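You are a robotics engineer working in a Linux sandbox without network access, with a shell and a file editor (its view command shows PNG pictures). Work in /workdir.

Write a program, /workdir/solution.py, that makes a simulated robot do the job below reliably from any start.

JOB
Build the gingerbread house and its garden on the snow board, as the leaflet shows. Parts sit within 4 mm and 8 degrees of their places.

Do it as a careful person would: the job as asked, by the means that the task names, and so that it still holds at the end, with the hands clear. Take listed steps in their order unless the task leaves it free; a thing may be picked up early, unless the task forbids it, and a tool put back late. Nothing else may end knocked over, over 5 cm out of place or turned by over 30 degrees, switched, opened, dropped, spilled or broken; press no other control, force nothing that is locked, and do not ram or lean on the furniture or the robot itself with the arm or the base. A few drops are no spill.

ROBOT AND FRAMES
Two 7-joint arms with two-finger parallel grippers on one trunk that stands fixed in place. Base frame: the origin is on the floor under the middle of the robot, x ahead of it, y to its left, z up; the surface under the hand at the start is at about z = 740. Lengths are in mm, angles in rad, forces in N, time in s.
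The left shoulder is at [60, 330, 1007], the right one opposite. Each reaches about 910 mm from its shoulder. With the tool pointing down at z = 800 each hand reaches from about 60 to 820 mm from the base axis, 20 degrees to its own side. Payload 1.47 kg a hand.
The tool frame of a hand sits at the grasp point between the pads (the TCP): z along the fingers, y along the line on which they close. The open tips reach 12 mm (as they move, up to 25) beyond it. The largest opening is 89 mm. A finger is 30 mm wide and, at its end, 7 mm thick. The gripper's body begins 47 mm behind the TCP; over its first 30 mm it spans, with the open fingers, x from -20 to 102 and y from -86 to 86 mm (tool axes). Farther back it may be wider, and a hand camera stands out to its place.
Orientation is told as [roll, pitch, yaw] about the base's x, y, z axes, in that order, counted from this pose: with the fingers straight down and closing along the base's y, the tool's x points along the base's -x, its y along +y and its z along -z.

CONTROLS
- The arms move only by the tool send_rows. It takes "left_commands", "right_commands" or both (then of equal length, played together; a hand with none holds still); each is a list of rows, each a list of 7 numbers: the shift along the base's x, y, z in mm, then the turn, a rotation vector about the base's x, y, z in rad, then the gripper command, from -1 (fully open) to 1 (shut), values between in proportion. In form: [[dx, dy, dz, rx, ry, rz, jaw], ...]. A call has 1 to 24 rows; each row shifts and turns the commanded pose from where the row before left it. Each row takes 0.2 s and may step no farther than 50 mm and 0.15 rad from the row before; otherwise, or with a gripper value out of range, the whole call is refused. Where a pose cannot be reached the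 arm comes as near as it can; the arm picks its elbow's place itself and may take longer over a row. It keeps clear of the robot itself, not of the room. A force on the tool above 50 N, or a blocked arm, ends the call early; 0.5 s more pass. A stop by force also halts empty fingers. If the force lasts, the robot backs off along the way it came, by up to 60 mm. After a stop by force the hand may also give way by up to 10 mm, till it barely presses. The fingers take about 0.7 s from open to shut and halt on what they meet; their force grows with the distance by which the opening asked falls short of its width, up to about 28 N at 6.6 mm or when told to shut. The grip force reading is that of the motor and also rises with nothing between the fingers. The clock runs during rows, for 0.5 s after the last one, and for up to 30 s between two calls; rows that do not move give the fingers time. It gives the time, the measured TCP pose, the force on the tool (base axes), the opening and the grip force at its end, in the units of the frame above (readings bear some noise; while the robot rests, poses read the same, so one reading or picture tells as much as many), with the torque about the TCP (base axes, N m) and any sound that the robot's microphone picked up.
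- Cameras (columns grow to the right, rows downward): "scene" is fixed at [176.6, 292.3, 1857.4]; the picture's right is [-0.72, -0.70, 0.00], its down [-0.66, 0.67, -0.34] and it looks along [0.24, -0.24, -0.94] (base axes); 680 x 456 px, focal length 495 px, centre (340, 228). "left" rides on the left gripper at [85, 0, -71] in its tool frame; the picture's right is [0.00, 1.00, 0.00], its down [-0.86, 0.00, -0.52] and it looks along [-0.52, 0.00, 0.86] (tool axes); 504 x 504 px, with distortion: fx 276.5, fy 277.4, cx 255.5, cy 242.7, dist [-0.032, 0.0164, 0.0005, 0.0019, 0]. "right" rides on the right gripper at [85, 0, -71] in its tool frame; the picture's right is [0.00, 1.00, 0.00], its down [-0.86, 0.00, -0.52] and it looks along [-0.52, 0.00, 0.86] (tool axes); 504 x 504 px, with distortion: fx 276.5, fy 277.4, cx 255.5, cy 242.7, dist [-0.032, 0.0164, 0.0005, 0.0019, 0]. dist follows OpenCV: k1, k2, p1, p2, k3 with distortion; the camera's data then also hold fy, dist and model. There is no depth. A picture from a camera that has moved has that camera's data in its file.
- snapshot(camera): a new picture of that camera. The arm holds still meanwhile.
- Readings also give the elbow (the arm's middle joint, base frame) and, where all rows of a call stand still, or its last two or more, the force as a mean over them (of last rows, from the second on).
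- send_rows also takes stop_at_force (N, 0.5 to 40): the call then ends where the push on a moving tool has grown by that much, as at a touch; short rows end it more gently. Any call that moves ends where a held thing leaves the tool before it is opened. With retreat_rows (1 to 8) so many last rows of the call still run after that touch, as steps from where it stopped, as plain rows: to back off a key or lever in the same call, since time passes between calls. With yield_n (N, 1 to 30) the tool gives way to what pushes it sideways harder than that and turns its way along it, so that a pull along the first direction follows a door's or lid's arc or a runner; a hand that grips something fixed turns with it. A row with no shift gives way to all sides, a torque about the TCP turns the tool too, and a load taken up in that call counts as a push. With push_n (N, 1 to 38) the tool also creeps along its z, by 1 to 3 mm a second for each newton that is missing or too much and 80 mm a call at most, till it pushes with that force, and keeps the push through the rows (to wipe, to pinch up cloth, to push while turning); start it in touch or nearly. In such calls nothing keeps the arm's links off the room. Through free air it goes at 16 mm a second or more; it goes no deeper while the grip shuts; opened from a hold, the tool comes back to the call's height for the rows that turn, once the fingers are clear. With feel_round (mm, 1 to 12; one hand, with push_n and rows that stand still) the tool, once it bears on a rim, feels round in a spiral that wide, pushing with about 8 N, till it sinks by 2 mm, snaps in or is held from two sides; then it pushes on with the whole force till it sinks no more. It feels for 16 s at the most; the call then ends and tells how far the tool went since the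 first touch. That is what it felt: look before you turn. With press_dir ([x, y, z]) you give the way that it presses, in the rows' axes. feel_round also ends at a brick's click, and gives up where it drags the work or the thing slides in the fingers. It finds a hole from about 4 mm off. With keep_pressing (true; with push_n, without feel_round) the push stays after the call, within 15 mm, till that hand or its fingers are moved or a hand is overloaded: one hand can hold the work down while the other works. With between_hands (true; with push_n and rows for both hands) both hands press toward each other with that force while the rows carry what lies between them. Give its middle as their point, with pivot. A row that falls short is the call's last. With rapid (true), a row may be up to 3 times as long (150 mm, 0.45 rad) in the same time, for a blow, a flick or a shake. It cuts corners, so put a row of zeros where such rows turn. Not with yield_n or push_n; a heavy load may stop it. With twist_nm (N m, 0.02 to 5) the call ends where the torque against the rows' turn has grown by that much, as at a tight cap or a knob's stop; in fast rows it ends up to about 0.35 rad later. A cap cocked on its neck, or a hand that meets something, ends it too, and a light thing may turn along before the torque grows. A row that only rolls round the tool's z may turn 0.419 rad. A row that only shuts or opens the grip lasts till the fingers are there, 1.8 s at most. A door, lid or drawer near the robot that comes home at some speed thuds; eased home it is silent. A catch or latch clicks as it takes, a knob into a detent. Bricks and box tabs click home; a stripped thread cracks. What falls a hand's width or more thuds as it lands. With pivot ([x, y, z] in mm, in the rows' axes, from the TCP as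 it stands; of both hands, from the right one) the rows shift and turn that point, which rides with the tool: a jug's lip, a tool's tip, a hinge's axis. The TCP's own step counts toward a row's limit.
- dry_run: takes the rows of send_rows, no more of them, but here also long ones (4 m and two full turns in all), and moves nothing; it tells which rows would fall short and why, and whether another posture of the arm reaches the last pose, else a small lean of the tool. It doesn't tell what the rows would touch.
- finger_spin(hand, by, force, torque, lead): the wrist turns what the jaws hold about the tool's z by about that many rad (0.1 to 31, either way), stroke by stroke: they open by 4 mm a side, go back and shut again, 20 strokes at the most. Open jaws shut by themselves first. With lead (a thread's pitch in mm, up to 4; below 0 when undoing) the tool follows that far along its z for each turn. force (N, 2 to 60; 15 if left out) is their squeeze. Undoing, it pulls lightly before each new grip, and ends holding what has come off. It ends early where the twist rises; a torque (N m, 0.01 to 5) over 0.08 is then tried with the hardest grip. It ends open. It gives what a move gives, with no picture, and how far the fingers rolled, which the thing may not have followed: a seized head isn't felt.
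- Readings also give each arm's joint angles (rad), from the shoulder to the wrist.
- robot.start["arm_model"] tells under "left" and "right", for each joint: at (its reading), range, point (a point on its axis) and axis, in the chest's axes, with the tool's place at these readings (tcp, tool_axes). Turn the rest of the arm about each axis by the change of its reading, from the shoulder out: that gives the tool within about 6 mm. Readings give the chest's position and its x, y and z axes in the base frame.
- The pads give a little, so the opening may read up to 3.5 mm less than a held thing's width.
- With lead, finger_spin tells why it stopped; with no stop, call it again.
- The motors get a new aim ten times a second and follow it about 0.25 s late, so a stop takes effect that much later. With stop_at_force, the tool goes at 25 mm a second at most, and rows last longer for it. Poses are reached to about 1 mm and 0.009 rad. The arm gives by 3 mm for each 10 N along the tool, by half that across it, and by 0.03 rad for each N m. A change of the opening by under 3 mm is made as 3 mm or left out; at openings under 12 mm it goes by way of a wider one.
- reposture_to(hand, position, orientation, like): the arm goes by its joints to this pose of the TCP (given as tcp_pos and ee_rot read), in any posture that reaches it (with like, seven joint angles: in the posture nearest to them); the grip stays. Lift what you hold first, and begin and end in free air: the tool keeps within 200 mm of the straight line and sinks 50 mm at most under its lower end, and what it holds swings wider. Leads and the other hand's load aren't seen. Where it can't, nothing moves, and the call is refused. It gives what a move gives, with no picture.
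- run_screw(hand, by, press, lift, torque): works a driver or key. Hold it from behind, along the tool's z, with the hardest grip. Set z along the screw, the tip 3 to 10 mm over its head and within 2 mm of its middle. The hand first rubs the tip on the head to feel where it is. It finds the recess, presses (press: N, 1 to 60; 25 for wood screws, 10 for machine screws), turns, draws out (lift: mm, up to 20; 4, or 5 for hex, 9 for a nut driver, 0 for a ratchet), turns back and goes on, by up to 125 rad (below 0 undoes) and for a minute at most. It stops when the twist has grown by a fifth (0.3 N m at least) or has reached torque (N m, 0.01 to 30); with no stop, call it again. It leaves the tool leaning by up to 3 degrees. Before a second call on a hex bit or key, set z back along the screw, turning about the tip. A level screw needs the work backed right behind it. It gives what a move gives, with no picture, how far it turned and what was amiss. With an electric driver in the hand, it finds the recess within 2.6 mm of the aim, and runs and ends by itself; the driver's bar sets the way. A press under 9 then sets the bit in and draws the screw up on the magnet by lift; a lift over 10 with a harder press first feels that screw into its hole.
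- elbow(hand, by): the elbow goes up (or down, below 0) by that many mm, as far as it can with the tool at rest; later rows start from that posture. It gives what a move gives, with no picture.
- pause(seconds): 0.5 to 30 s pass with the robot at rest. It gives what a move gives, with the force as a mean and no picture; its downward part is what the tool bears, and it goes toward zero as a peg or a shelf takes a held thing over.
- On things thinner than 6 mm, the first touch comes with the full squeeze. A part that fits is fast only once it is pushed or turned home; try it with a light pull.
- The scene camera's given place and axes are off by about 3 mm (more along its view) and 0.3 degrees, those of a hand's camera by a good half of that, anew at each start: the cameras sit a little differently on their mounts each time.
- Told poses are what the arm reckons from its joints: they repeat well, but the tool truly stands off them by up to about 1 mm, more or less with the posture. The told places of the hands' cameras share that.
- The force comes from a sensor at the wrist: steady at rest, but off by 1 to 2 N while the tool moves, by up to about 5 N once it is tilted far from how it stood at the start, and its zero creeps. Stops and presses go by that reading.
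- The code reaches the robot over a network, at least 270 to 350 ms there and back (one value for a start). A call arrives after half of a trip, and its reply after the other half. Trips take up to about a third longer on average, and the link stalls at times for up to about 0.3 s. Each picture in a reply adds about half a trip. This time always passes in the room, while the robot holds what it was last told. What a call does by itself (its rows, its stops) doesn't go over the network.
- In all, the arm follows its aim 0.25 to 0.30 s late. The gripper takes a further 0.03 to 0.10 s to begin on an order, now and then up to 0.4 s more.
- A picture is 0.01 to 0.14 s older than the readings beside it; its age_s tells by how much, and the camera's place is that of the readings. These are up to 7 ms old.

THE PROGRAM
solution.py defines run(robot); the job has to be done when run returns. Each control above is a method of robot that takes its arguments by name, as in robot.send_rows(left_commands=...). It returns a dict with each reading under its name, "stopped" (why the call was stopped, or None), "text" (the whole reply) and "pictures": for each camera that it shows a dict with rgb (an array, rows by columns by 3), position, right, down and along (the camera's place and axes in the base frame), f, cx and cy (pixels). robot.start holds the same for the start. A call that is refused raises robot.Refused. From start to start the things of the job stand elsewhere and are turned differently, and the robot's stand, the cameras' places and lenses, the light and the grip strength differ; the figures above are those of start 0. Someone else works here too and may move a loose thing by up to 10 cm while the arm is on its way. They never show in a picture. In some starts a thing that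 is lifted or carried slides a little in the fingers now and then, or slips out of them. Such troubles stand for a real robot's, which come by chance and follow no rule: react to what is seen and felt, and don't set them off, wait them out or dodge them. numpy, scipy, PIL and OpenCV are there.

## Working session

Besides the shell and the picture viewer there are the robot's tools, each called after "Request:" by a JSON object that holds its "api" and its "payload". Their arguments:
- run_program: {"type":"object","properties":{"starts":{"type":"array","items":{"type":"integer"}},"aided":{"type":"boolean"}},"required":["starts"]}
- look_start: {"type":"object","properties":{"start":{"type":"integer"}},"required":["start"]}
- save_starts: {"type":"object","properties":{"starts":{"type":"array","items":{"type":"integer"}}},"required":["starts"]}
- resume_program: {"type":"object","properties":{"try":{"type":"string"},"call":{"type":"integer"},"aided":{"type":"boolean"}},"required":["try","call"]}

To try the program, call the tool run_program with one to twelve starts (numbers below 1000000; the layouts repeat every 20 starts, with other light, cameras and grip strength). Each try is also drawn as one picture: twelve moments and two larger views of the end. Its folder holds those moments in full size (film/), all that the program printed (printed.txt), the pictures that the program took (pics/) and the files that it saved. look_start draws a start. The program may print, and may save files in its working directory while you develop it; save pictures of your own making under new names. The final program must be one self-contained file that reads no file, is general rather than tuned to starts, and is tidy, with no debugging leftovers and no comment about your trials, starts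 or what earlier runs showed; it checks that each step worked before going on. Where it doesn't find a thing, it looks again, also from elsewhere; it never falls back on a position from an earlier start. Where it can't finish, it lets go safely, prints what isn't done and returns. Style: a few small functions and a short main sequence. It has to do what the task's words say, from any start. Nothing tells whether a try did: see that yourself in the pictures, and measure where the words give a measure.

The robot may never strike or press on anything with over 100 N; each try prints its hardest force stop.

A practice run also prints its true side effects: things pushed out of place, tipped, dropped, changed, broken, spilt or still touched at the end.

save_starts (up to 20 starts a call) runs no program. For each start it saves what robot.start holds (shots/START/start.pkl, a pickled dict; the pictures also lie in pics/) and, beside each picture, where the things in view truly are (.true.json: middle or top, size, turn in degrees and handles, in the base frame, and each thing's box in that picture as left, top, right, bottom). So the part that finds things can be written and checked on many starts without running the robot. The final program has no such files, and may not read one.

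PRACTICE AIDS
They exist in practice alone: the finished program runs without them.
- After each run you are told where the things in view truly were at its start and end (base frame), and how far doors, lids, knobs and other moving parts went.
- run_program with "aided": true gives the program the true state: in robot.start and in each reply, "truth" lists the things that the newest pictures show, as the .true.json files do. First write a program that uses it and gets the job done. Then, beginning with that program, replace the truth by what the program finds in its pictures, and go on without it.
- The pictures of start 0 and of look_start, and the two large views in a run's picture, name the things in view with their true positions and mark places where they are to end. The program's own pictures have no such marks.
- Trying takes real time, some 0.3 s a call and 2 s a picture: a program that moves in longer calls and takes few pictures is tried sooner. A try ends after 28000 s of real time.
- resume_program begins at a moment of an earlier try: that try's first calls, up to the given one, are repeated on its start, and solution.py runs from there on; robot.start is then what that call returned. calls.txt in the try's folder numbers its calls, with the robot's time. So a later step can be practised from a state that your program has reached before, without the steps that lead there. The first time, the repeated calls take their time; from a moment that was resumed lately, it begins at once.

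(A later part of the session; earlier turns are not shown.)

```bash
cd /workdir && cat src/a_geometry.py src/b_vision.py
```

```text
"""Builds the gingerbread house and its garden on the snow board, in the leaflet's order.

Poses are 4x4 matrices in the base frame (mm).  Every thing has a small solid model.  It is
first found by its colours and then measured by fitting its outline to a hand camera's picture.
"""
from contextlib import suppress

import cv2
import numpy as np
from scipy.spatial.transform import Rotation

# ---------------------------------------------------------------- poses

inv = np.linalg.inv
DOWN = np.diag([-1.0, 1.0, -1.0, 1.0])


def at(x=0.0, y=0.0, z=0.0, roll=0.0, pitch=0.0, yaw=0.0):
    """A pose from a place and three angles in degrees."""
    pose = np.eye(4)
    pose[:3, :3] = Rotation.from_euler("xyz", [roll, pitch, yaw], degrees=True).as_matrix()
    pose[:3, 3] = x, y, z
    return pose


def from_vector(v):
    """A pose from a shift and a rotation vector."""
    pose = np.eye(4)
    pose[:3, :3], pose[:3, 3] = cv2.Rodrigues(np.array(v[3:], float))[0], v[:3]
    return pose


def between(a, b):
    """The shift and the rotation vector, in base axes, that lead from pose a to pose b."""
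    turn = Rotation.from_matrix(b[:3, :3] @ a[:3, :3].T).as_rotvec()
    return np.r_[b[:3, 3] - a[:3, 3], turn]


def apart(a, b):
    """How far two poses differ, in mm and in degrees."""
    v = between(a, b)
    return np.linalg.norm(v[:3]), np.degrees(np.linalg.norm(v[3:]))


def carry(pose, points):
    return np.asarray(points, float) @ pose[:3, :3].T + pose[:3, 3]


def lifted(pose, height):
    return at(z=height) @ pose


def heading(pose):
    return np.degrees(np.arctan2(pose[1, 0], pose[0, 0]))


def level(pose, z):
    """The same place and heading, standing upright at height z."""
    return at(*pose[:2, 3], z, yaw=heading(pose))


# ---------------------------------------------------------------- solid models

class Solid:
    """A union of prisms of one colour: its faces, points along its edges and points all over it."""

    def __init__(self, colour, *prisms, spacing=2.0):
        self.colour, self.faces, edges = colour, [], []
        for rings, low, high, frame in prisms:
            caps = [[carry(frame, np.c_[r, np.full(len(r), h)]) for r in rings] for h in (low, high)]
            self.faces += caps if high > low else caps[:1]
            for a, b in zip(*caps):
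                a2, b2 = np.roll(a, -1, 0), np.roll(b, -1, 0)
                edges += zip(a, a2)
                if high > low:
                    edges += [*zip(b, b2), *zip(a, b)]
                    self.faces += [[np.array(quad)] for quad in zip(a, a2, b2, b)]
        points, tangents = [], []
        for a, b in edges:
            length = np.linalg.norm(b - a)
            count = max(1, int(length / spacing))
            points += [a + (b - a) * (i + 0.5) / count for i in range(count)]
            tangents += [(b - a) / length] * count
        self.points, self.tangents = np.array(points), np.array(tangents)
        self.middle = (self.points.min(0) + self.points.max(0)) / 2
        shrink = np.random.default_rng(0).uniform(0, 0.9, (len(points), 1)) ** 0.3
        self.inside = self.middle + (self.points - self.middle) * shrink


def rectangle(width, depth, x=0.0, y=0.0):
    return np.array([[-1, -1], [1, -1], [1, 1], [-1, 1]]) * [width / 2, depth / 2] + [x, y]


def circle(radius, x=0.0, y=0.0, sides=16):
    angles = np.arange(sides) * 2 * np.pi / sides
    return np.c_[np.cos(angles), np.sin(angles)] * radius + [x, y]


def slab(rings, low, high, frame=at()):
    return rings, low, high, frame


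def box(x0, y0, z0, x1, y1, z1):
    return slab([rectangle(x1 - x0, y1 - y0, (x0 + x1) / 2, (y0 + y1) / 2)], z0, z1)


def plate(colour, half):
    """A standing biscuit from the right half of its outline: x along it, y through it, z up."""
    half = np.array(half, float)
    other = half[::-1][half[::-1, 0] > 0] * [-1, 1]
    return Solid(colour, slab([np.r_[half, other]], -3, 3, at(roll=90)))


def ball(colour, radius=11.0):
    heights = np.sin(np.radians(np.arange(7.5, 90, 15))) * radius
    return Solid(colour, *(slab([circle(np.sqrt(radius ** 2 - h ** 2))], -h, h) for h in heights), spacing=4)


TABLE_Z, BOARD_Z, RACK_Z = 740.0, 760.0, 758.0

GABLE = plate("ginger", [(58, 0), (60, 2), (60, 74.5), (49.3, 85), (47, 82), (47, 41), (39, 41), (39, 82),
                         (36.5, 85), (36.5, 98), (31, 103.5), (35, 109), (35.5, 115), (30, 120.5),
                         (25, 120), (19.5, 115), (0, 134.5)])
WALL = plate("ginger", [(38.7, 0), (41.2, 2.5), (41.2, 30), (48.8, 30), (48.8, 2.5), (51.3, 0), (62, 0), (62, 60)])
DOOR = plate("chocolate", [(14, 0), (16, 2), (16, 44), (14.8, 50.1), (11.3, 55.3), (6.1, 58.8), (0, 60)])
LOWER_TREE = plate("green", [(21.8, 0), (21.8, 13), (28.8, 13), (18, 32), (22.5, 32), (12, 55), (6.3, 55),
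                             (3.8, 52.5), (3.8, 33.5)])
UPPER_TREE = plate("green", [(3.8, 21), (3.8, 3), (6.3, 0), (28.8, 0), (18.5, 19), (22.5, 19), (12.5, 39.5),
                             (15.5, 39.5), (0, 68)])
FENCE = plate("wood", [(30, 0), (32, 2), (32, 36), (24, 44), (16, 36), (8, 44), (0, 36)])
ROOF = Solid("ginger", slab([rectangle(140, 100), *(rectangle(11, 17.5, x, 13.5) for x in (-45, 45))], 0, 6))
KNOB = Solid("pink", slab([circle(9, 0, 4.5)], 6, 22))
CANE = Solid("striped", slab([circle(6)], -65, 65, at(pitch=90)))
STICK = Solid("white", slab([circle(2.2, sides=8)], -44, -12))
SLOTS = [(121.2, 0, -22), (121.2, 0, 68), (33.2, 0, -35), (45.2, -113, -22), (45.2, 113, -22),
         (65.2, -85, -82), (65.2, 85, -82)]
BOARD = Solid("snow", slab([rectangle(296, 200, 0, -2), *(rectangle(w, 7.6, x, y) for w, x, y in SLOTS),
                            circle(2.8, -27, -80, 8), circle(2.8, 27, -80, 8)], 0, 0))
BOARD_SIDES = Solid("not gold", box(-148, -102, -12.5, 148, 98, 0))
GARDEN_RACK = Solid("wood", box(-100, -80, -18, 100, 80, 0), spacing=4)
WALL_RACK = Solid("baked", box(-75, -76, -18, 75, 76, 0), spacing=4)
LEAFLET = Solid("white", slab([rectangle(420, 297, 0, 148.5)], 0, 0, at(roll=62)), spacing=4)
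DRAWINGS = carry(at(roll=62), [(x + dx, y + dy, 0) for x, y in [(-145, 45), (-20, 55), (126, 55), (-145, 135), (-45, 135),
                                                                (55, 135), (155, 135), (53, 228), (160, 228)]
                               for dx, dy in circle(12, sides=6)])
PAD = np.array([(15.7, -22), (15.7, 11), (14.4, 12.3), (-14.4, 12.3), (-15.7, 11), (-15.7, -22)])
OPEN_PADS = Solid("black", *(slab([PAD], y, y + 6.8, at(roll=90)) for y in (-52, 45.2)), spacing=1)


def fingertip(width):
    """How far the fingers reach beyond the tool point at this opening."""
    return np.sqrt(55 ** 2 - (width / 2 - 8.9) ** 2) - 29.7


def hand_boxes(width):
    """The hand in tool axes as boxes (low corner, high corner): pads, links, body, camera and wrist."""
    y, z = width / 2, fingertip(width)
    finger = np.array([(-15.7, y, z - 35, 15.7, y + 7, z), (-9, y, z - 45, 9, y + 12.5, z - 7),
                       (-15, y, -50, 15, y + 22, z - 40), (-13, y, -75, 13, y + 49, z - 60)])
    mirrored = finger[:, [0, 4, 2, 3, 1, 5]] * [1, -1, 1, 1, -1, 1]
    body = [(-24, -50, -60, 24, 50, -46), (-37, -50, -150, 37, 50, -58), (-60, -20, -115, -37, 20, -80),
            (72, -24, -97, 110, 24, -62), (-55, -55, -300, 55, 55, -150)]
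    return np.array([row for pair in zip(finger, mirrored) for row in pair] + body)


def hand_solid(width, first=0):
    return Solid("black", *(box(*corners) for corners in hand_boxes(width)[first:-2]), spacing=500)

# ---------------------------------------------------------------- pictures

HUES = {"blue": (-0.14, 0.09), "neutral": (0.02, -0.01), "ginger": (0.44, -0.42), "wood": (0.19, -0.44),
        "green": (-0.45, -0.65), "red": (0.87, -0.09), "yellow": (0.07, -0.88), "pink": (0.28, 0.07)}


def ramp(value, low, high):
    return np.clip((value - low) / (high - low), 0, 1)


def colour_maps(rgb):
    """For each material, how much each pixel looks like it (0 to 1)."""
    smooth = cv2.GaussianBlur(rgb, (0, 0), 0.7) + 6
    red, blue = (np.log(smooth[..., i] / smooth[..., 1]) for i in (0, 2))
    gaps = np.array([np.hypot(red - r, blue - b) for r, b in HUES.values()])
    odds = np.exp((gaps.min(0) - gaps) / 0.035)
    value, pale = smooth.max(2), smooth.min(2)
    maps = dict(zip(HUES, odds / odds.sum(0) * ramp(value, 25, 45)))
    maps["white"] = maps["neutral"] * ramp(value, 85, 125)
    maps["black"] = ramp(value, 85, 50) * ramp(np.abs(red - blue), 0.35, 0.2)
    maps["snow"] = maps["white"] * ramp(pale / cv2.dilate(pale, np.ones((11, 11))), 0.65, 0.87)
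    maps["not gold"] = 1 - maps["yellow"]
    maps["striped"] = maps["white"] + maps["red"] + maps["pink"]
    maps["chocolate"] = ramp(red, 0.12, 0.22) * ramp(value, 135, 105) * ramp(red + blue, -0.2, -0.08)
    maps["baked"] = maps["ginger"] + maps["wood"]
    maps["rosy"] = maps["red"] + maps["pink"]
    maps["printed"] = maps["baked"] + maps["rosy"]
    return {name: m.astype(np.float32) for name, m in maps.items()}


def sample(image, uv):
    """The image's values at pixel places; 0 outside of it."""
    flat = np.asarray(uv, np.float32).reshape(len(uv), -1, 2)
    values = cv2.remap(image, flat[..., 0], flat[..., 1], cv2.INTER_LINEAR)
    return values.reshape(np.shape(uv)[:-1] + image.shape[2:])


class View:
    """A picture without distortion, with its camera's pose and its colour maps."""

    def __init__(self, picture, gains=1.0, mount=at()):
        f = picture["f"]
        self.lens = np.array([[f, 0, picture["cx"]], [0, picture.get("fy", f), picture["cy"]], [0, 0, 1]])
        rgb = (picture["rgb"] * gains).astype(np.float32)
        grid = cv2.initUndistortRectifyMap(self.lens, np.array(picture.get("dist", [0.0] * 5), float), None,
                                           self.lens, rgb.shape[1::-1], cv2.CV_32FC1)
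        self.rgb = cv2.remap(rgb, *grid, cv2.INTER_CUBIC, borderMode=cv2.BORDER_REPLICATE).clip(0, 255)
        self.maps = colour_maps(self.rgb)
        axes = np.array([picture["right"], picture["down"], picture["along"]]).T
        self.pose = from_vector(np.r_[picture["position"], Rotation.from_matrix(axes).as_rotvec()]) @ mount

    def project(self, points):
        seen = carry(inv(self.pose), points) @ self.lens.T
        return seen[..., :2] / np.maximum(seen[..., 2:], 1.0)

    def cover(self, bodies, scale=1):
        """A mask of the pixels that the (solid, pose) pairs fill."""
        mask = np.zeros(np.array(self.rgb.shape[:2]) * scale, np.uint8)
        for solid, pose in bodies:
            to_camera = inv(self.pose) @ pose
            for face in solid.faces:
                rings = [carry(to_camera, ring) @ self.lens.T for ring in face]
                if rings[0][:, 2].min() > 5:
                    corners = [((r[:, :2] / r[:, 2:] + 0.5) * scale - 0.5) * 16 for r in rings]
                    cv2.fillPoly(mask, [c.round().astype(np.int32) for c in corners], 1, shift=4)
        return mask.astype(np.float32)

    def hidden_by(self, bodies):
        return cv2.dilate(self.cover(bodies), np.ones((7, 7)))


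def outline(view, solid, pose, hidden, floor=0.0):
    """A solid's colour, its edge points on the visible outline, and their outward normals in the picture."""
    points = carry(pose, solid.points)
    uv = view.project(points)
    along = view.project(points + 0.5 * solid.tangents @ pose[:3, :3].T) - uv
    length = np.linalg.norm(along, axis=1, keepdims=True) + 1e-9
    normals = along[:, ::-1] * [1, -1] / length
    filled = view.cover([(solid, pose)], 3)
    inward = np.subtract(*(sample(filled, (uv + s * normals) * 3 + 1) for s in (-0.9, 0.9)))
    keep = (uv > 8).all(1) & (uv < np.array(view.rgb.shape[1::-1]) - 9).all(1) & (points[:, 2] > floor)
    keep &= (np.abs(inward) > 0.8) & (length[:, 0] > 0.05) & (sample(hidden, uv) == 0)
    return solid.colour, points[keep], (normals * np.sign(inward)[:, None])[keep]


def edge_offsets(view, colour, uv, normals, reach):
    """How far along each normal the colour ends, and whether it clearly does.  Close by, any edge will do."""
    steps = np.arange(-reach - 3, reach + 3.1, 0.5)
    line = uv[:, None] + normals[:, None] * steps[:, None]
    kernel = np.array([[1, 1, 1, 1, 1, 0, 0, 0, -1, -1, -1, -1, -1]], np.float32) / 5
    drop = cv2.filter2D(sample(view.maps[colour], line), -1, kernel)[:, 6:-6]
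    if reach <= 3:
        change = cv2.filter2D(np.log(sample(view.rgb, line) + 8), -1, kernel)[:, 6:-6]
        drop = np.maximum(drop, 0.8 * np.tanh(2.5 * np.linalg.norm(change, axis=2)))
    best = np.argmax(drop - 0.25 * np.abs(steps[6:-6]) / max(reach, 6), axis=1)
    offsets, span = steps[6:-6][best], np.arange(-2.5, 2.6, 0.5)
    clear = drop[np.arange(len(uv)), best] > 0.4
    for _ in range(2):
        rgb = sample(view.rgb, uv[:, None] + normals[:, None] * (offsets[:, None] + span)[..., None])
        contrast = rgb[:, 0] - rgb[:, -1]
        share = ((rgb - rgb[:, -1:]) * contrast[:, None]).sum(2) / ((contrast ** 2).sum(1)[:, None] + 1)
        offsets = offsets + np.clip((share[:, 1:-1].sum(1) + 0.5) * 0.5 - 2.5, -1, 1)
    return offsets, clear & (np.linalg.norm(contrast, axis=1) > 10)


def fit(view, outlines, frame, slack, reach=10, squash=0.0):
    """The rigid motion that brings outlines onto a picture's edges, and the share of them that it confirms.

    slack holds how far they may be off along (mm) and about (degrees) the axes of frame,
    and squash by what part they may have given along its y.
    """
    outlines = [o for o in outlines if len(o[1])]
    slack = np.r_[slack[:3], np.radians(slack[3:]), squash, 0.3] + 1e-9
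    state = np.zeros(8)  # the shift, the turn, the squash, and how much blur widens the outline

    def pixels(points, state):
        return view.project(carry(frame @ from_vector(state[:6]) @ np.diag([1, 1 + state[6], 1, 1]) @ inv(frame), points))

    for span in (reach, reach, max(3, reach // 2), 3, 2):
        rows, offsets = [np.zeros((0, 8))], [[]]
        for colour, points, normals in outlines:
            uv = pixels(points, state)
            found, clear = edge_offsets(view, colour, uv, normals, span)
            slopes = [((pixels(points, state + d) - uv) * normals).sum(1) / 1e-4 for d in np.eye(7, 8) * 1e-4]
            rows.append(np.c_[np.transpose(slopes), np.ones(len(uv))][clear])
            offsets.append(found[clear] - state[7])
        rows, offsets, step = np.vstack(rows) * slack, np.concatenate(offsets), np.zeros(8)
        for width in np.geomspace(span, max(0.35, span / 8), 8):
            weights = 0.15 / width ** 2 / (1 + ((offsets - rows @ step) / width) ** 2) ** 2
            step = np.linalg.solve(rows.T * weights @ rows + np.eye(8), rows.T * weights @ offsets - state / slack)
        state += step * slack
    fit.state, fit.total, fit.outlines = state, sum(len(o[1]) for o in outlines), [(c, pixels(p, state), n) for c, p, n in outlines]  # DEV
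    confirmed = (np.abs(offsets - rows @ step) < 1).sum()
    return frame @ from_vector(state[:6]) @ inv(frame), confirmed / max(sum(len(o[1]) for o in outlines), 30)


def white_balance(rgb):
    """The gains that make the palest pixels grey."""
    pale = rgb.min(2)
    white = rgb[pale >= np.percentile(pale, 92)].mean(0)
    return white.mean() / white


def camera_offset(view, tool):
    """The camera's offset from its told place, from where its picture shows the open pads."""
    hidden = view.hidden_by([(hand_solid(89, first=2), tool)])
    motion, share = fit(view, [outline(view, OPEN_PADS, tool, hidden)], view.pose, [2, 2, 3, 0, 0, 0.2], reach=14)
    return inv(motion @ view.pose) @ view.pose, share


def turned(points, yaw):
    cos, sin = np.cos(yaw), np.sin(yaw)
    return cos * points[..., 0] - sin * points[..., 1], sin * points[..., 0] + cos * points[..., 1]


def likeness(view, maps, marks, places):
    """How well the picture shows the marks, for each place (x, y, yaw) of a thing."""
    scores = []
    for colour, points in marks.items():
        x, y = turned(points, places[:, 2:])
        world = np.stack(np.broadcast_arrays(places[:, :1] + x, places[:, 1:2] + y, points[:, 2]), -1)
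        scores.append(sample(maps[colour], view.project(world)).mean(1))
    return np.prod(np.add(scores, 0.02), 0) ** (1 / len(marks))


def guesses(view, chance, points, random, count=6000):
    """Places (x, y, yaw) that put one of the points on a pixel of its colour."""
    rows, columns = np.nonzero(chance >= min(0.5, chance.max()))
    pixels, points = random.choice(np.c_[columns, rows, np.ones(len(rows))], count), random.choice(points, count)
    rays, yaw = pixels @ inv(view.lens).T @ view.pose[:3, :3].T, random.uniform(-np.pi, np.pi, count)
    spots = view.pose[:3, 3] + rays * ((points[:, 2] - view.pose[2, 3]) / np.minimum(rays[:, 2], -0.01))[:, None]
    return np.c_[spots[:, :2] - np.transpose(turned(points, yaw)), yaw]


def search(view, hidden, marks, near, radius):
    """The likeliest place of a thing on the floor plan, within a radius, and its score.

    marks holds, by colour, points in the thing's own plan with their heights over the floor.
    """
    random = np.random.default_rng(0)
    maps = {colour: np.where(hidden > 0, np.float32(0.1), view.maps[colour]) for colour in marks}
    size = np.ptp(marks["blue"][:, :2], axis=0).max() / 2
    places = [guesses(view, maps[colour], marks[colour], random) for colour in marks if colour != "blue"]
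    places = np.vstack([[[*near, 0]] * 80, *(p[np.hypot(*(p[:, :2] - near).T) < radius][:2000] for p in places)])
    places = places[np.argsort(-likeness(view, maps, marks, places))[:80]]
    for spread in np.geomspace(0.3, 0.01, 12):
        trials = places[:, None] + random.normal(0, spread, (80, 9, 3)) * [size, size, 1] * (np.arange(9) > 0)[:, None]
        scores = likeness(view, maps, marks, trials.reshape(-1, 3)).reshape(80, 9)
        places = trials[np.arange(80), scores.argmax(1)]
    x, y, yaw = places[scores.max(1).argmax()]
    return at(x, y, yaw=np.degrees(yaw)), scores.max()
```

```bash
cd /workdir && cat src/c_arm.py src/d_things.py
```

```text
# ---------------------------------------------------------------- the arms

TRAVEL_Z, WRIST = 1040.0, 247.0
JAW_WIDTHS, JAW_COMMANDS = [0, 7.9, 22, 44.8, 66.8, 88.7], [0.975, 0.8, 0.5, 0, -0.5, -1]


class Failure(Exception):
    """A step did not work."""


class Arm:
    """One arm with its hand and camera: what it reads, where it can reach, and its moves."""

    def __init__(self, robot, side):
        self.robot, self.side, self.sign = robot, side, 1 if side == "left" else -1
        start, model = robot.start, robot.start["arm_model"][side]
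        chest, self.tool = at(*start["chest position"]), at(*model["tcp"])
        chest[:3, :3], self.tool[:3, :3] = np.transpose(start["chest axes"]), np.transpose(model["tool_axes"])
        self.tool = chest @ self.tool
        self.points, self.axes = carry(chest, model["point"]), model["axis"] @ chest[:3, :3].T
        self.zero, self.limits = np.array(model["at"]), np.transpose(model["range"])
        self.jaw, self.gains, self.mount, self.trust = -1.0, 1.0, at(), 0.0
        self.read(start)

    def read(self, reply):
        self.pose = at(*reply[self.side + "_tcp_pos"], *np.degrees(reply[self.side + "_ee_rot"])) @ DOWN
        self.joints = np.array(reply[self.side + "_joint angles"])
        self.width, self.pinch = reply[self.side + "_gripper_width"], reply[self.side + "_gripper_force"]
        self.reply = reply  # DEV

    @property
    def holds(self):
        return self.pinch > 1.2

    def force(self): return np.array(self.reply[self.side + "_contact_force"])  # DEV
    def calibrate(self, picture):
        self.gains = white_balance(picture["rgb"])
        mount, share = camera_offset(View(picture, self.gains), self.pose)
        if share > self.trust:
            self.mount, self.trust = mount, share

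    def look(self):
        self.read(self.robot.pause(seconds=0.5))
        picture = self.robot.snapshot(camera=self.side)["pictures"][self.side]
        if self.width > 88:
            self.calibrate(picture)
        view = View(picture, self.gains, self.mount)
        view.hand = hand_solid(self.width), self.pose
        return view

    def forward(self, joints):
        """The tool's pose at these joint angles, and how it moves with each of them."""
        pose, points, axes = np.eye(4), [], []
        for point, axis, angle in zip(self.points, self.axes, joints - self.zero):
            points.append(carry(pose, point))
            axes.append(pose[:3, :3] @ axis)
            turn = from_vector(np.r_[point, axis * angle])
            turn[:3, 3] -= turn[:3, :3] @ point
            pose = pose @ turn
        pose = pose @ self.tool
        return pose, np.c_[np.cross(axes, pose[:3, 3] - points), axes].T

    def posture(self, tool):
        """Joint angles that reach a pose with the elbow up, and their strain (infinite out of reach)."""
        x, y = (tool[:3, 3] - self.points[0])[:2]
        joints = np.array([np.arctan2(y, x) * self.axes[0, 2], 0.3, 0, 1.8, 0, 0.9, 0])
        scale, pull = np.array([0.005] * 3 + [1] * 3), np.array([0, 0, 2, 0, 1, 0, 0]) * 1e-3
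        joints[6] = between(self.forward(joints)[0], tool)[5] * np.sign(self.forward(joints)[1][5, 6])
        for _ in range(30):
            pose, slopes = self.forward(joints)
            error, slopes = between(pose, tool) * scale, slopes * scale[:, None]
            step = np.linalg.solve(slopes.T @ slopes + np.diag(pull + 2e-3), slopes.T @ error - pull * joints)
            joints += step / max(1, np.abs(step).max() / 0.5)
            if np.abs(step).max() < 0.004:
                break
        joints[6] = (joints[6] + np.pi) % (2 * np.pi) - np.pi
        margins = np.r_[joints - self.limits[0], self.limits[1] - joints, joints[3] - 0.3]
        if np.abs(error).max() > 0.012 or margins.min() < 0:
            return joints, np.inf
        awkward = joints[2] ** 2 + joints[4] ** 2 + joints[0] ** 2 + 5 * np.exp(-abs(joints[5]) / 0.2)
        across = -self.sign * carry(tool, [0, 0, -WRIST])[1]
        return joints, np.exp(-margins / 0.15).sum() + 0.1 * awkward + np.exp((across - 260) / 30)

    def ceiling(self, pose):
        """How high the tool can go over this place, turned as it is."""
        wrist = carry(pose, [0, 0, -WRIST]) - self.points[0]
        return pose[2, 3] - wrist[2] + np.sqrt(max(0.0, 625 ** 2 - (np.hypot(*wrist[:2]) - 76) ** 2))

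    def rows(self, path, step):
        rows = []
        for a, b in zip([self.pose, *path], path):
            change = between(a, b)
            count = int(np.ceil(max(np.linalg.norm(change[:3]) / step, np.linalg.norm(change[3:]) / 0.14, 1)))
            rows += [[*map(float, change / count), self.jaw]] * count
        return rows

    def send(self, rows, **options):
        """Plays rows; tells why they were stopped, if they were."""
        for first in range(0, len(rows), 24):
            reply = self.robot.send_rows(**{self.side + "_commands": rows[first:first + 24]}, **options)
            self.read(reply)
            if reply["stopped"]:
                return reply["stopped"]

    def move(self, *path, step=45):
        stopped = self.send(self.rows(path, step) + [[0, 0, 0, 0, 0, 0, self.jaw]] * 2)
        gap, angle = apart(self.pose, path[-1])
        if stopped or gap > 5 or angle > 3:
            raise Failure(stopped or f"the {self.side} arm fell short by {gap:.0f} mm and {angle:.0f} degrees")

    def feel(self, goal, step=5, force=2, **options):
        """Moves till the hand touches something; tells whether it did."""
        stopped = self.send(self.rows([goal], step), stop_at_force=force, **options)
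        if stopped and "force" not in stopped:
            raise Failure(stopped)
        return bool(stopped)

    def set_width(self, *widths):
        for width in widths:
            self.jaw = float(np.interp(width, JAW_WIDTHS, JAW_COMMANDS))
            self.send([[0, 0, 0, 0, 0, 0, self.jaw]])

    def grip(self, width, force):
        """Closes on a thing of this width, no further than that force needs; tells whether it holds it."""
        for more in (0.8, 1.5, 2.2):
            self.set_width(width + 4, width - more - force / 4.2)
            log(f"   grip {more} width {self.width} force {self.pinch}")  # DEV
            if self.pinch > 0.7 * force:
                break
        return self.pinch > 0.4 * force and abs(self.width - width) < 2.5

    def route(self, goal, joints):
        """A way up, across and down to a pose, along which the hand turns as the joints allow."""
        path, count = [], int(2 + min(16, np.abs(joints - self.joints).max() / 0.25))
        for s in np.linspace(0, 1, count):
            pose = self.forward(self.joints + s * (joints - self.joints))[0] if 0 < s < 1 else (goal if s else self.pose).copy()
            pose[:3, 3] = self.pose[:3, 3] + s * (goal - self.pose)[:3, 3]
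            path.append(lifted(pose, max(0.0, min(TRAVEL_Z, self.ceiling(pose)) - pose[2, 3])))
        return [*path, goal]

    def travel(self, goal):
        joints, strain = self.posture(goal)
        path = self.route(goal, joints)
        legs = [[*map(float, between(a, b)), self.jaw] for a, b in zip([self.pose, *path], path)]
        verdict = self.robot.dry_run(**{self.side + "_commands": legs})["text"]
        if "fall short" not in verdict:
            return self.move(*path)
        log("   dry run:", verdict, self.joints, joints)  # DEV
        self.move(path[0])
        angles = Rotation.from_matrix((goal @ DOWN)[:3, :3]).as_euler("xyz")
        try:
            self.read(self.robot.reposture_to(hand=self.side, position=path[-2][:3, 3].tolist(),
                                              orientation=angles.tolist(), like=joints.tolist()))
        except self.robot.Refused as refusal:
            raise Failure(f"the {self.side} arm finds no way there") from refusal
        self.move(goal)

    def park(self):
        homes = [at(300, 520 * self.sign, 1100, yaw=yaw * self.sign) @ DOWN for yaw in range(70, 370, 30)]
        if apart(self.pose, homes[0])[0] > 20:
            self.travel(min(homes, key=lambda home: abs(self.posture(home)[0][6] - self.joints[6])))


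# ---------------------------------------------------------------- the things of the job

class Thing:
    """A thing with its pose relative to its base: the board, a rack, an arm, or None for the table.

    signs holds, by colour, further points of it that help to tell it from other things.
    """

    def __init__(self, name, solids, local, base=None, **signs):
        self.name, self.solids, self.local, self.base, self.signs = name, solids, local, base, signs
        self.found = base is not None
        self.points = np.vstack([solid.points for solid in solids])

    @property
    def pose(self):
        return self.local if self.base is None else self.base.pose @ self.local

    @property
    def middle(self):
        return carry(self.pose, self.solids[0].middle)

    def put(self, pose, base):
        self.base, self.local = base, pose if base is None else inv(base.pose) @ pose


class Part(Thing):
    """A thing to be built in.

    It may stand at any of goals on the board.  Unless that is in a slot or hole of the board,
    it goes in against its own z, by depth.
    """

    def __init__(self, name, solids, local, base, grips, goals, depth, **signs):
        super().__init__(name, solids, local, base, **signs)
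        self.grips, self.goals, self.depth = grips, goals, depth
        self.grip, self.lying = None, local if base is None else at(z=TABLE_Z + 3, roll=90)


class Grip:
    """A way to hold a part: the opening, the force, the fingertips' pose in its frame, and how much less it is liked."""

    def __init__(self, width, force, tips, drawback=0.0):
        self.width, self.force, self.drawback = width, force, drawback
        self.tool = tips @ DOWN @ at(z=-fingertip(width))


class Seat:
    """A part's goal on a base, and the way into it.  Offsets count from the rim, where the part's tip enters.

    A plate goes into a slot with one corner ahead, a little inside of the slot's end on that side.
    """

    def __init__(self, part, base, goal):
        points = carry(goal, part.points)
        bottom = points[:, 2].min()
        self.base, self.goal, self.in_hole = base, goal, base is not None and bottom < -5
        self.depth, self.side, self.lean, end = part.depth, 0, at(), goal
        if self.in_hole:
            foot = points[points[:, 2] < bottom + 3]
            (x, y, _), half = (foot.min(0) + foot.max(0)) / 2, np.ptp(foot[:, 0]) / 2
            self.depth, self.side = -bottom, 0 if half < 5 else 1 if x > -1 else -1
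            self.lean = at(x=-3.5 * self.side, pitch=self.side * np.degrees(3 / half))
            end = at(x + self.side * half, y, bottom)
        self.tip, self.rim = inv(goal) @ end, end @ at(z=self.depth)

    def world(self, pose):
        return pose if self.base is None else self.base.pose @ pose

    def pose(self, x=0.0, y=0.0, z=0.0):
        return self.world(self.rim @ at(x, y, z) @ self.lean @ inv(self.tip))

    def offset(self, pose):
        return (inv(self.world(self.rim)) @ pose @ self.tip)[:3, 3] - self.lean[:3, 3]

    def shifted(self, pose, *shift):
        rim = self.world(self.rim)
        return rim @ at(*shift) @ inv(rim) @ pose


def face_grips(height):
    return [Grip(6, 18, at(z=height, pitch=lean, yaw=yaw), abs(lean) / 100) for yaw in (0, 180) for lean in (0, -20, 20)]


def edge_grips(width, force, out, leans):
    return [Grip(width, force, at(0, side * out * np.sign(lean), 17.5 + 15.7 * np.sin(np.radians(abs(lean))),
                                  pitch=lean, yaw=90 * side), 0.15 * rank)
            for side in (-1, 1) for rank, lean in enumerate(leans)]


def ball_grips(yaws, leans):
    """Grips on a lying lollipop's ball, with that corner of the pads which is nearest to the table."""
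    return [Grip(22, 5, at(pitch=-78) @ at(pitch=lean, yaw=yaw) @ at(x=-9.5 * np.sign(lean), z=-7),
                 abs(lean - leans[0]) / 100 + abs(np.sin(np.radians(yaw)))) for yaw in yaws for lean in leans]


def both_ways(pose):
    return [pose, pose @ at(yaw=180)]


LYING = at(z=TABLE_Z + 11, pitch=78)


def parts_in_order(wall_rack, garden_rack):
    """The parts as the leaflet lists them; the board's x points right and its y to the back."""
    def racked(name, solid, rack, x, y, grips, goal, depth=0):
        return Part(name, [solid], at(x, y, -11), rack, grips, both_ways(goal), depth)

    def roof(side):
        goal = at(0, 23, 122.5, yaw=90 * side) @ at(roll=45) @ at(y=-47.5)
        grips = [Grip(18, 4.5, at(0, 4.5, 8.5, yaw=yaw), yaw % 180 / 60) for yaw in (0, 90, 180, 270)]
        return Part("roof panel", [ROOF, KNOB], at(z=TABLE_Z), None, grips, [goal], 12, pink=KNOB.inside)

    def lollipop(colour, x):
        return Part(colour + " lollipop", [ball(colour), STICK], LYING, None, ball_grips([0], (39, 48, 28, 16)),
                    [at(x, -80, 32, yaw=yaw) for yaw in range(0, 360, 15)], 0, white=STICK.inside)

    return [
        racked("back gable", GABLE, wall_rack, 0, 57, face_grips(104), at(0, 68, -12)),
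        racked("front gable", GABLE, wall_rack, 0, 19, face_grips(104), at(0, -22, -12)),
        racked("right wall", WALL, wall_rack, 0, -19, face_grips(38), at(43, 23, 0, yaw=90), 73),
        racked("left wall", WALL, wall_rack, 0, -57, face_grips(38), at(-43, 23, 0, yaw=90), 73),
        racked("door", DOOR, garden_rack, -55, -20, edge_grips(32, 16, 7, (40, 28, -25)), at(0, -35, -12)),
        roof(-1), roof(1),
        Part("candy stick", [CANE], at(z=758), None, [Grip(12, 8, at(z=-3.5, yaw=yaw)) for yaw in (0, 180)],
             both_ways(at(0, 23, 131, yaw=90)), 0, rosy=CANE.inside),
        *(racked("lower tree", LOWER_TREE, garden_rack, 50, y, face_grips(33), at(x, -22, -12))
          for x, y in ((-113, -60), (113, -20))),
        *(racked("upper tree", UPPER_TREE, garden_rack, 50, y, face_grips(46), at(x, -22, 1, yaw=90), 42)
          for x, y in ((-113, 20), (113, 60))),
        *(racked("fence", FENCE, garden_rack, -55, y, edge_grips(64, 13, 0, (35, 0, -15)), at(x, -82, -12))
          for x, y in ((-85, 20), (85, 60))),
        lollipop("red", -27), lollipop("yellow", 27)]
```

```bash
cd /workdir && cat src/e_job.py
```

```text
# ---------------------------------------------------------------- finding things

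LOOSE, IN_RACK, ON_BOARD = [8, 8, 1, 0.2, 0.2, 5], [1, 0.7, 0.5, 0.7, 0.5, 0.5], [2, 2, 3, 3, 3, 3]
CLOSE, IN_HAND, STANDING = [2, 2, 0.7, 0.2, 0.2, 0.7], [3, 0.1, 3, 1, 6, 2], [3, 0.5, 0.2, 0.7, 5, 0.4]
HOVER = 70


class Scene:
    """Where the things are, as far as the pictures have shown."""

    def __init__(self):
        self.board = Thing("snow board", [BOARD, BOARD_SIDES], at(z=BOARD_Z))
        racks = [Thing("wall rack", [WALL_RACK], at(z=RACK_Z)), Thing("garden rack", [GARDEN_RACK], at(z=RACK_Z))]
        leaflet = Thing("leaflet", [LEAFLET], at(z=TABLE_Z), printed=DRAWINGS,
                        blue=[(x, -12, 0) for x in range(-220, 221, 10)])
        self.parts = parts_in_order(*racks)
        self.things = [self.board, *racks, leaflet, *self.parts]

    def known(self, but=None):
        return [t for t in self.things if t is not but and (t.base if isinstance(t.base, Thing) else t).found]

    def group(self, thing):
        """A thing, and if it is a rack, what stands in it."""
        return [thing, *(p for p in self.parts if p.base is thing is not self.board)]

    def outlines(self, view, thing):
        """A thing's outlines, without what the hand and other parts hide or may be taken for."""
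        def in_front(other):
            rays = carry(other.pose, other.solids[0].inside) - view.pose[:3, 3]
            lengths, ray = np.linalg.norm(rays, axis=1), thing.middle - view.pose[:3, 3]
            return lengths[np.argmax(rays @ ray / lengths)] < np.linalg.norm(ray)

        parts = [t for t in self.known(but=thing) if isinstance(t, Part) and (
            not isinstance(thing, Part) or in_front(t) or t.solids[0].colour == thing.solids[0].colour)]
        hidden = view.hidden_by([view.hand, *((s, t.pose) for t in parts for s in t.solids)])
        floor = BOARD_Z + 1 if isinstance(thing, Part) and thing.base else 0.0
        return [outline(view, solid, thing.pose, hidden, floor) for solid in thing.solids]

    def marks(self, thing):
        """Points of a thing and of what stands on it by colour, and points of the table around it."""
        plan, marks = inv(level(thing.pose, 0)), {}
        for t in self.group(thing):
            for colour, points in [(t.solids[0].colour, t.solids[0].inside), *t.signs.items()]:
                marks.setdefault(colour, []).extend(carry(plan @ t.pose, points))
        own = carry(plan @ thing.pose, thing.solids[0].points)
        low, high = own.min(0) - 14, own.max(0) + 14
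        marks.setdefault("blue", Solid("blue", box(*low[:2], TABLE_Z + 8, *high[:2], TABLE_Z + 8)).points)
        return {colour: np.random.default_rng(0).permutation(points)[:80] for colour, points in marks.items()}

    def measure(self, view, thing, slack, frame=None):
        """Fits a thing near its known pose; gives the share of its outline that shows, and the new pose."""
        held = isinstance(thing.base, Arm)
        if frame is None:
            frame = thing.base.pose @ at(z=15) if held else level(thing.pose, thing.pose[2, 3])
        outlines = [o for t in self.group(thing) for o in self.outlines(view, t)]
        motion, share = fit(view, outlines, frame, slack, squash=0.03 * held)
        return share, motion @ thing.pose

    def trial(self, view, thing, pose, slack):
        """Like measure, but from a rough pose; what is known of the thing stays as it is."""
        before = thing.local
        for _ in range(2):
            thing.put(pose, thing.base)
            share, pose = self.measure(view, thing, slack)
        thing.local = before
        return share, pose

    def confirm(self, view, thing, slack, frame=None):
        """Measures a thing near where it should be; tells whether the picture shows it there."""
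        share, pose = self.measure(view, thing, slack, frame)
        log(f"   fit {thing.name} d {vec(inv(thing.pose) @ pose)} share {share:.2f} n {fit.total}", error(thing) if isinstance(thing, Part) else "")  # DEV
        record(view, thing, pose)  # DEV
        if share > 0.45:
            thing.put(pose, thing.base)
        return share > 0.45

    def check_hold(self, view, part):
        """Measures how a roof panel hangs in the hand; the other parts are guided by touch."""
        if part.solids[0] is ROOF:
            share, pose = best(self.trial(view, part, lifted(part.pose, -drop), IN_HAND) for drop in (0, 6))
            log(f"   hold {part.name} d {vec(inv(part.pose) @ pose)} share {share:.2f}")  # DEV
            if share > 0.45:
                part.put(pose, part.base)

    def find(self, views, thing, near, radius):
        """Searches pictures for a thing that lies on the table; tells whether it was found."""
        thing.found, results = False, []
        others = [(s, t.pose) for t in self.known() if t is not self.board or not isinstance(thing, Part)
                  for s in t.solids]
        marks, attitude, thing.found = self.marks(thing), inv(level(thing.pose, 0)) @ thing.pose, True
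        for view in views:
            place, score = search(view, view.hidden_by([view.hand, *others]), marks, near, radius)
            share, pose = best(self.trial(view, thing, place @ at(yaw=yaw) @ attitude, LOOSE) for yaw in (0, 90, 180, 270))
            log(f"   find {thing.name} {vec(pose)} score {score:.2f} share {share:.2f}")  # DEV
            results.append((score ** 3 * share, pose))
        score, pose = best(results)
        thing.found = score > 0.12
        if thing.found:
            thing.local = pose
        return thing.found

    def clearance(self, tool, width, but):
        """The least gap between a hand and the things around it, at a pose and on the way up from it."""
        points = np.vstack([carry(t.pose, np.r_[s.points[::2], s.inside[::2]]) for t in self.known(but) for s in t.solids])
        points = points[np.linalg.norm(points - tool[:3, 3], axis=1) < 330]
        points = np.vstack([carry(inv(lifted(tool, height)), points) for height in (0, 25, 50)])
        boxes = hand_boxes(width)[:, None]
        gaps = np.linalg.norm(np.maximum(0, np.maximum(boxes[..., :3] - points, points - boxes[..., 3:])), axis=2)
        body = carry(tool, Solid("black", *(box(*b) for b in boxes[4:, 0]), spacing=500).points)
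        return gaps.min(initial=body[:, 2].min() - TABLE_Z - 15)


def best(results):
    return max(results, key=lambda result: result[0])


# ---------------------------------------------------------------- building

def next_aim(misses, play):
    """The likeliest offset of an opening that lets a part in within play, given where it was not."""
    spots = np.mgrid[-8:8.1:0.5, -6:6.1:0.5].reshape(2, -1).T
    chance = (1 + (spots ** 2).sum(1) / 9) ** -3

    def hits(aim):
        return np.exp(-(((spots - aim) / play) ** 4).sum(-1))

    for miss in misses:
        chance *= 1 - 0.9 * hits(miss)
    return spots[np.argmax(hits(spots[:, None]) @ chance)]


class Builder:
    """Carries the parts to the board."""

    def __init__(self, robot):
        self.arms, self.scene, self.free_spots = [Arm(robot, "left"), Arm(robot, "right")], Scene(), []

    def use(self, arm):
        for other in self.arms:
            if other is not arm:
                other.park()

    def overview(self, arm, x, y):
        self.use(arm)
        if all(part.base is not arm for part in self.scene.parts):
            arm.set_width(89)
        arm.travel(at(x, y * arm.sign, 1180, yaw=12 * arm.sign) @ DOWN)
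        return arm.look()

    def survey(self):
        """Finds what is missing on the table, from further places if need be."""
        for x, y in ((375, 170), (500, 330), (300, 100)):
            views = [self.overview(arm, x, y) for arm in self.arms[::-1]]
            for thing in self.scene.things:
                if not thing.found:
                    self.scene.find(views, thing, (520, 0), 650)
            if all(thing.found for thing in self.scene.things):
                break

    def cost(self, arm, part, grip, *poses):
        """How awkward it is to have a part in this grip at these poses, and to come there from above."""
        tools = [pose @ grip.tool for pose in poses]
        strain = arm.posture(tools[0])[1] + arm.posture(lifted(tools[-1], HOVER))[1]
        gap = min(self.scene.clearance(tool, grip.width + 8, part) for tool in tools) if strain < np.inf else 0
        return strain + np.exp(-gap / 3) if gap > 1 else np.inf

    def plan(self, part, source, grips, seats):
        """The cost, arm, grip and seat that suit both ends of a part's way best."""
        options = [(np.inf, None, None, None)]
        for arm in self.arms:
            for grip in grips:
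                taking = self.cost(arm, part, grip, source) + grip.drawback
                if taking < min(option[0] for option in options):
                    options += [(taking + self.cost(arm, part, grip, seat.world(seat.goal), seat.pose()), arm, grip, seat)
                                for seat in seats]
        return min(options, key=lambda option: option[0])

    def locate(self, arm, thing):
        """Measures a loose thing from where the hand is, searching for it if need be; gives the view if it stayed."""
        expected, view = thing.pose, arm.look()
        if self.scene.confirm(view, thing, LOOSE) or self.scene.find([view], thing, thing.middle[:2], 130):
            return view if max(apart(expected, thing.pose)) < 15 else None
        self.survey()
        if not thing.found:
            raise Failure(f"the {thing.name} is not to be seen")

    def approach(self, part, grips, seats):
        """Brings a hand over a part, till the part is seen where the hand expects it."""
        for _ in range(4):
            cost, arm, grip, seat = self.plan(part, part.pose, grips, seats)
            if arm is None:
                raise Failure("no grip reaches both its place and its goal")
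            log(f"  plan {part.name}: {arm.side} cost {cost:.2f} grip {vec(grip.tool @ DOWN)} goal {vec(seat.goal)}")  # DEV
            self.use(arm)
            arm.set_width(grip.width + 14)
            arm.travel(lifted(part.pose @ grip.tool, HOVER))
            view = self.locate(arm, part.base or part)
            if view:
                if part.base:
                    self.scene.confirm(view, part, IN_RACK)
                return arm, grip, seat
        raise Failure("it does not stay in place")

    def pick(self, arm, part, grip):
        tool = part.pose @ grip.tool
        arm.move(lifted(tool, 45))
        if arm.feel(tool, force=3):
            raise Failure("the fingers met something on the way down")
        arm.move(tool)
        if not arm.grip(grip.width, grip.force):
            raise Failure("the fingers missed it")
        if part.solids[0] is ROOF:
            self.free_spots.append(part.middle[:2])
        part.base, part.local, part.grip = arm, inv(grip.tool), grip
        arm.move(lifted(arm.pose, 16), step=4)

    def press(self, arm, part, pose, **options):
        """Moves a held part toward a pose, till it bears with a force that its grip can take."""
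        options = {"step": part.grip.force / 9, "force": 1 + part.grip.force / 4.5} | options
        arm.feel(pose @ inv(part.local), **options)
        if not arm.holds:
            raise Failure("it slipped out of the fingers")

    def touch(self, arm, part, pose):
        self.press(arm, part, pose, step=0.8, force=2, yield_n=1.2)

    def back_off(self, arm, part, seat, height):
        arm.move(seat.shifted(arm.pose, 0, 0, height - seat.offset(part.pose)[2]), step=5)

    def hover(self, arm, part, seat):
        """Carries a part over its seat, and measures the seat's base there."""
        for _ in range(3):
            arm.travel(lifted(seat.pose() @ inv(part.local), HOVER))
            view = self.locate(arm, seat.base)
            log(f"   hand {part.name} pinch {arm.pinch} width {arm.width}", error(part))  # DEV
            if view:
                self.scene.check_hold(view, part)
                return arm.move(lifted(seat.pose() @ inv(part.local), 35))
        raise Failure(f"the {seat.base.name} does not stay in place")

    def gauge(self, arm, part, seat):
        """Sets a part down beside its hole, to learn how far it reaches out of the fingers."""
        self.press(arm, part, seat.pose(0, -8, 12), step=4)
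        self.touch(arm, part, seat.pose(0, -8, -8))
        view = arm.look()
        self.scene.confirm(view, seat.base, CLOSE)
        log(f"   gauge {seat.offset(part.pose).round(1)} F {arm.force()}", error(part))  # DEV
        part.put(lifted(part.pose, -seat.offset(part.pose)[2]), arm)
        if part.grip.width > 10:
            foot = at(*(part.pose @ seat.tip)[:3, 3], yaw=heading(arm.pose))
            self.scene.confirm(view, part, STANDING, foot)

    def find_hole(self, arm, part, seat):
        """Dips a part's tip where the hole is likeliest, till it sinks in."""
        misses = []
        for _ in range(7):
            aim = next_aim(misses, (4, 0.8) if seat.side else (1.3, 1.3))
            arm.move(lifted(arm.pose, 4), seat.pose(*aim, 3) @ inv(part.local), step=4)
            self.touch(arm, part, seat.pose(*aim, -5))
            x, y, z = seat.offset(part.pose)
            log(f"   dip {aim} at {seat.offset(part.pose).round(1)} F {arm.force()}")  # DEV
            if z < -2.5:
                return True
            misses.append((x, y))
        return False

    def right_up(self, arm, part, seat):
        """Slides a plate's corner to the end of the slot, and turns the plate upright about it."""
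        self.press(arm, part, seat.shifted(part.pose, 7.5 * seat.side, 0, 0.4), step=0.6, force=2.5)
        log(f"   slide {seat.offset(part.pose).round(1)} F {arm.force()}")  # DEV
        edge = at(*carry(part.pose @ seat.tip, [0, 0, 4]), yaw=heading(seat.base.pose))
        self.press(arm, part, edge @ at(z=-4) @ inv(seat.tip), step=1.2, yield_n=1.2)
        log(f"   upright {vec(inv(seat.world(seat.goal)) @ part.pose)} F {arm.force()}")  # DEV

    def push_home(self, arm, part, seat):
        """Pushes a part down, giving way to what guides it; tells whether it came to its goal."""
        short = seat.offset(part.pose)[2] + seat.depth
        for _ in range(3):
            self.press(arm, part, seat.shifted(part.pose, 0, 0, -short - 4), yield_n=1.2)
            before, short = short, (inv(seat.world(seat.goal)) @ part.pose)[2, 3]
            log(f"   push {vec(inv(seat.world(seat.goal)) @ part.pose)} F {arm.force()}")  # DEV
            if short < 1.5 or before - short < 1:
                break
        return short < max(5, 0.3 * seat.depth)

    def slot_in(self, arm, part, seat):
        for _ in range(4):
            self.gauge(arm, part, seat)
            if self.find_hole(arm, part, seat):
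                if seat.side:
                    self.right_up(arm, part, seat)
                if self.push_home(arm, part, seat):
                    return
            self.back_off(arm, part, seat, 14)
        raise Failure("it does not go in")

    def lower_in(self, arm, part, seat):
        """Lowers a part onto those that guide it, and tries beside that if it stands on a rim."""
        misses = []
        self.press(arm, part, seat.pose(0, 0, 12), step=4)
        for _ in range(9):
            view = arm.look()
            self.scene.confirm(view, seat.base, CLOSE)
            self.scene.check_hold(view, part)
            aim = next_aim(misses, (2, 2))
            self.press(arm, part, seat.pose(*aim, 8), step=2)
            self.touch(arm, part, seat.pose(*aim, -1))
            log(f"   touch {aim} at {seat.offset(part.pose).round(1)} F {arm.force()}", error(part))  # DEV
            if self.push_home(arm, part, seat):
                return
            misses.append(aim)
            self.back_off(arm, part, seat, 12)
        raise Failure("it does not go in")

    def lay_down(self, arm, part, seat):
        tool = seat.goal @ inv(part.local)
        arm.travel(lifted(tool, 40))
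        arm.feel(lifted(tool, 12))
        arm.feel(lifted(tool, -3), step=0.8)

    def release(self, arm, part, base):
        part.put(part.pose, base)
        arm.set_width(arm.width + 9)
        arm.move(arm.pose @ at(z=-30) if part.solids[0] is ROOF else lifted(arm.pose, 30), step=10)
        arm.move(lifted(arm.pose, 40))

    def set_down(self, arm, part, seat):
        if seat.base is None:
            self.lay_down(arm, part, seat)
        else:
            self.hover(arm, part, seat)
            (self.slot_in if seat.in_hole else self.lower_in)(arm, part, seat)
        self.release(arm, part, seat.base)

    def transfer(self, part, grips, seats):
        """Takes a part to one of the seats, or else back to where it was."""
        arm, grip, seat = self.approach(part, grips, seats)
        source = Seat(part, part.base, part.local)
        try:
            self.pick(arm, part, grip)
            self.set_down(arm, part, seat)
        except Failure as trouble:
            log("   FAIL transfer", trouble, arm.pinch, arm.width)  # DEV
            grip.drawback += 0.5
            if part.base is arm and arm.holds:
                self.set_down(arm, part, source)
            raise
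        return arm, seat

    def turn_round(self, part, seats):
        """Lays a lollipop anew where a roof panel lay, so that a leaning hand can take it."""
        places = [at(*spot, yaw=yaw) @ LYING for spot in self.free_spots for yaw in range(0, 360, 45)]
        costs = [self.plan(part, place, part.grips[:1], seats[::2])[0] for place in places]
        seats = [Seat(part, None, place) for place, cost in zip(places, costs) if cost < min(costs) + 1]
        self.transfer(part, ball_grips((0, 25, -25, 180, 155, 205), (0, 20, -20)), seats)

    def build(self, part):
        board = self.scene.board
        seats = [Seat(part, board, goal) for goal in part.goals]
        if not (part.base or part).found:
            self.survey()
        if not (part.base or part).found:
            raise Failure("it is not to be seen")
        if STICK in part.solids and self.plan(part, part.pose, part.grips, seats)[0] > 4:
            self.turn_round(part, seats)
        arm, seat = self.transfer(part, part.grips, seats)
        view = arm.look()
        part.local = seat.goal
        self.scene.confirm(view, board, LOOSE)
        self.scene.confirm(view, part, ON_BOARD)

    def let_go(self):
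        """Sets down what a hand still holds, right where it is, and takes the hands up."""
        for arm in self.arms:
            with suppress(Failure):
                for part in self.scene.parts:
                    if part.base is arm:
                        part.base, part.local, part.found = None, part.lying, False
                        if arm.holds:
                            arm.feel(lifted(arm.pose, TABLE_Z - arm.pose[2, 3]), step=3)
            with suppress(Failure):
                if arm.pose[2, 3] < 1000:
                    arm.set_width(arm.width + 9)
                    arm.feel(lifted(arm.pose, 70), force=10)


def run(robot):
    robot = Logged(robot)  # DEV
    builder = Builder(robot)
    builder.survey()
    roofs = [p for p in builder.scene.parts if p.solids[0] is ROOF]
    if (roofs[0].middle[1] > roofs[1].middle[1]) != (builder.scene.board.pose[1, 0] < 0):
        roofs[0].goals, roofs[1].goals = roofs[1].goals, roofs[0].goals
    for part in builder.scene.parts:
        for _ in range(2):
            log(f"== {part.name}")  # DEV
            try:
                builder.build(part)
                break
            except Failure as trouble:
                print(f"The {part.name} is not built in: {trouble}")
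                log("   FAIL", trouble, error(part))  # DEV
                builder.let_go()
    for arm in builder.arms:
        arm.park()
    finish(robot, builder)  # DEV
```

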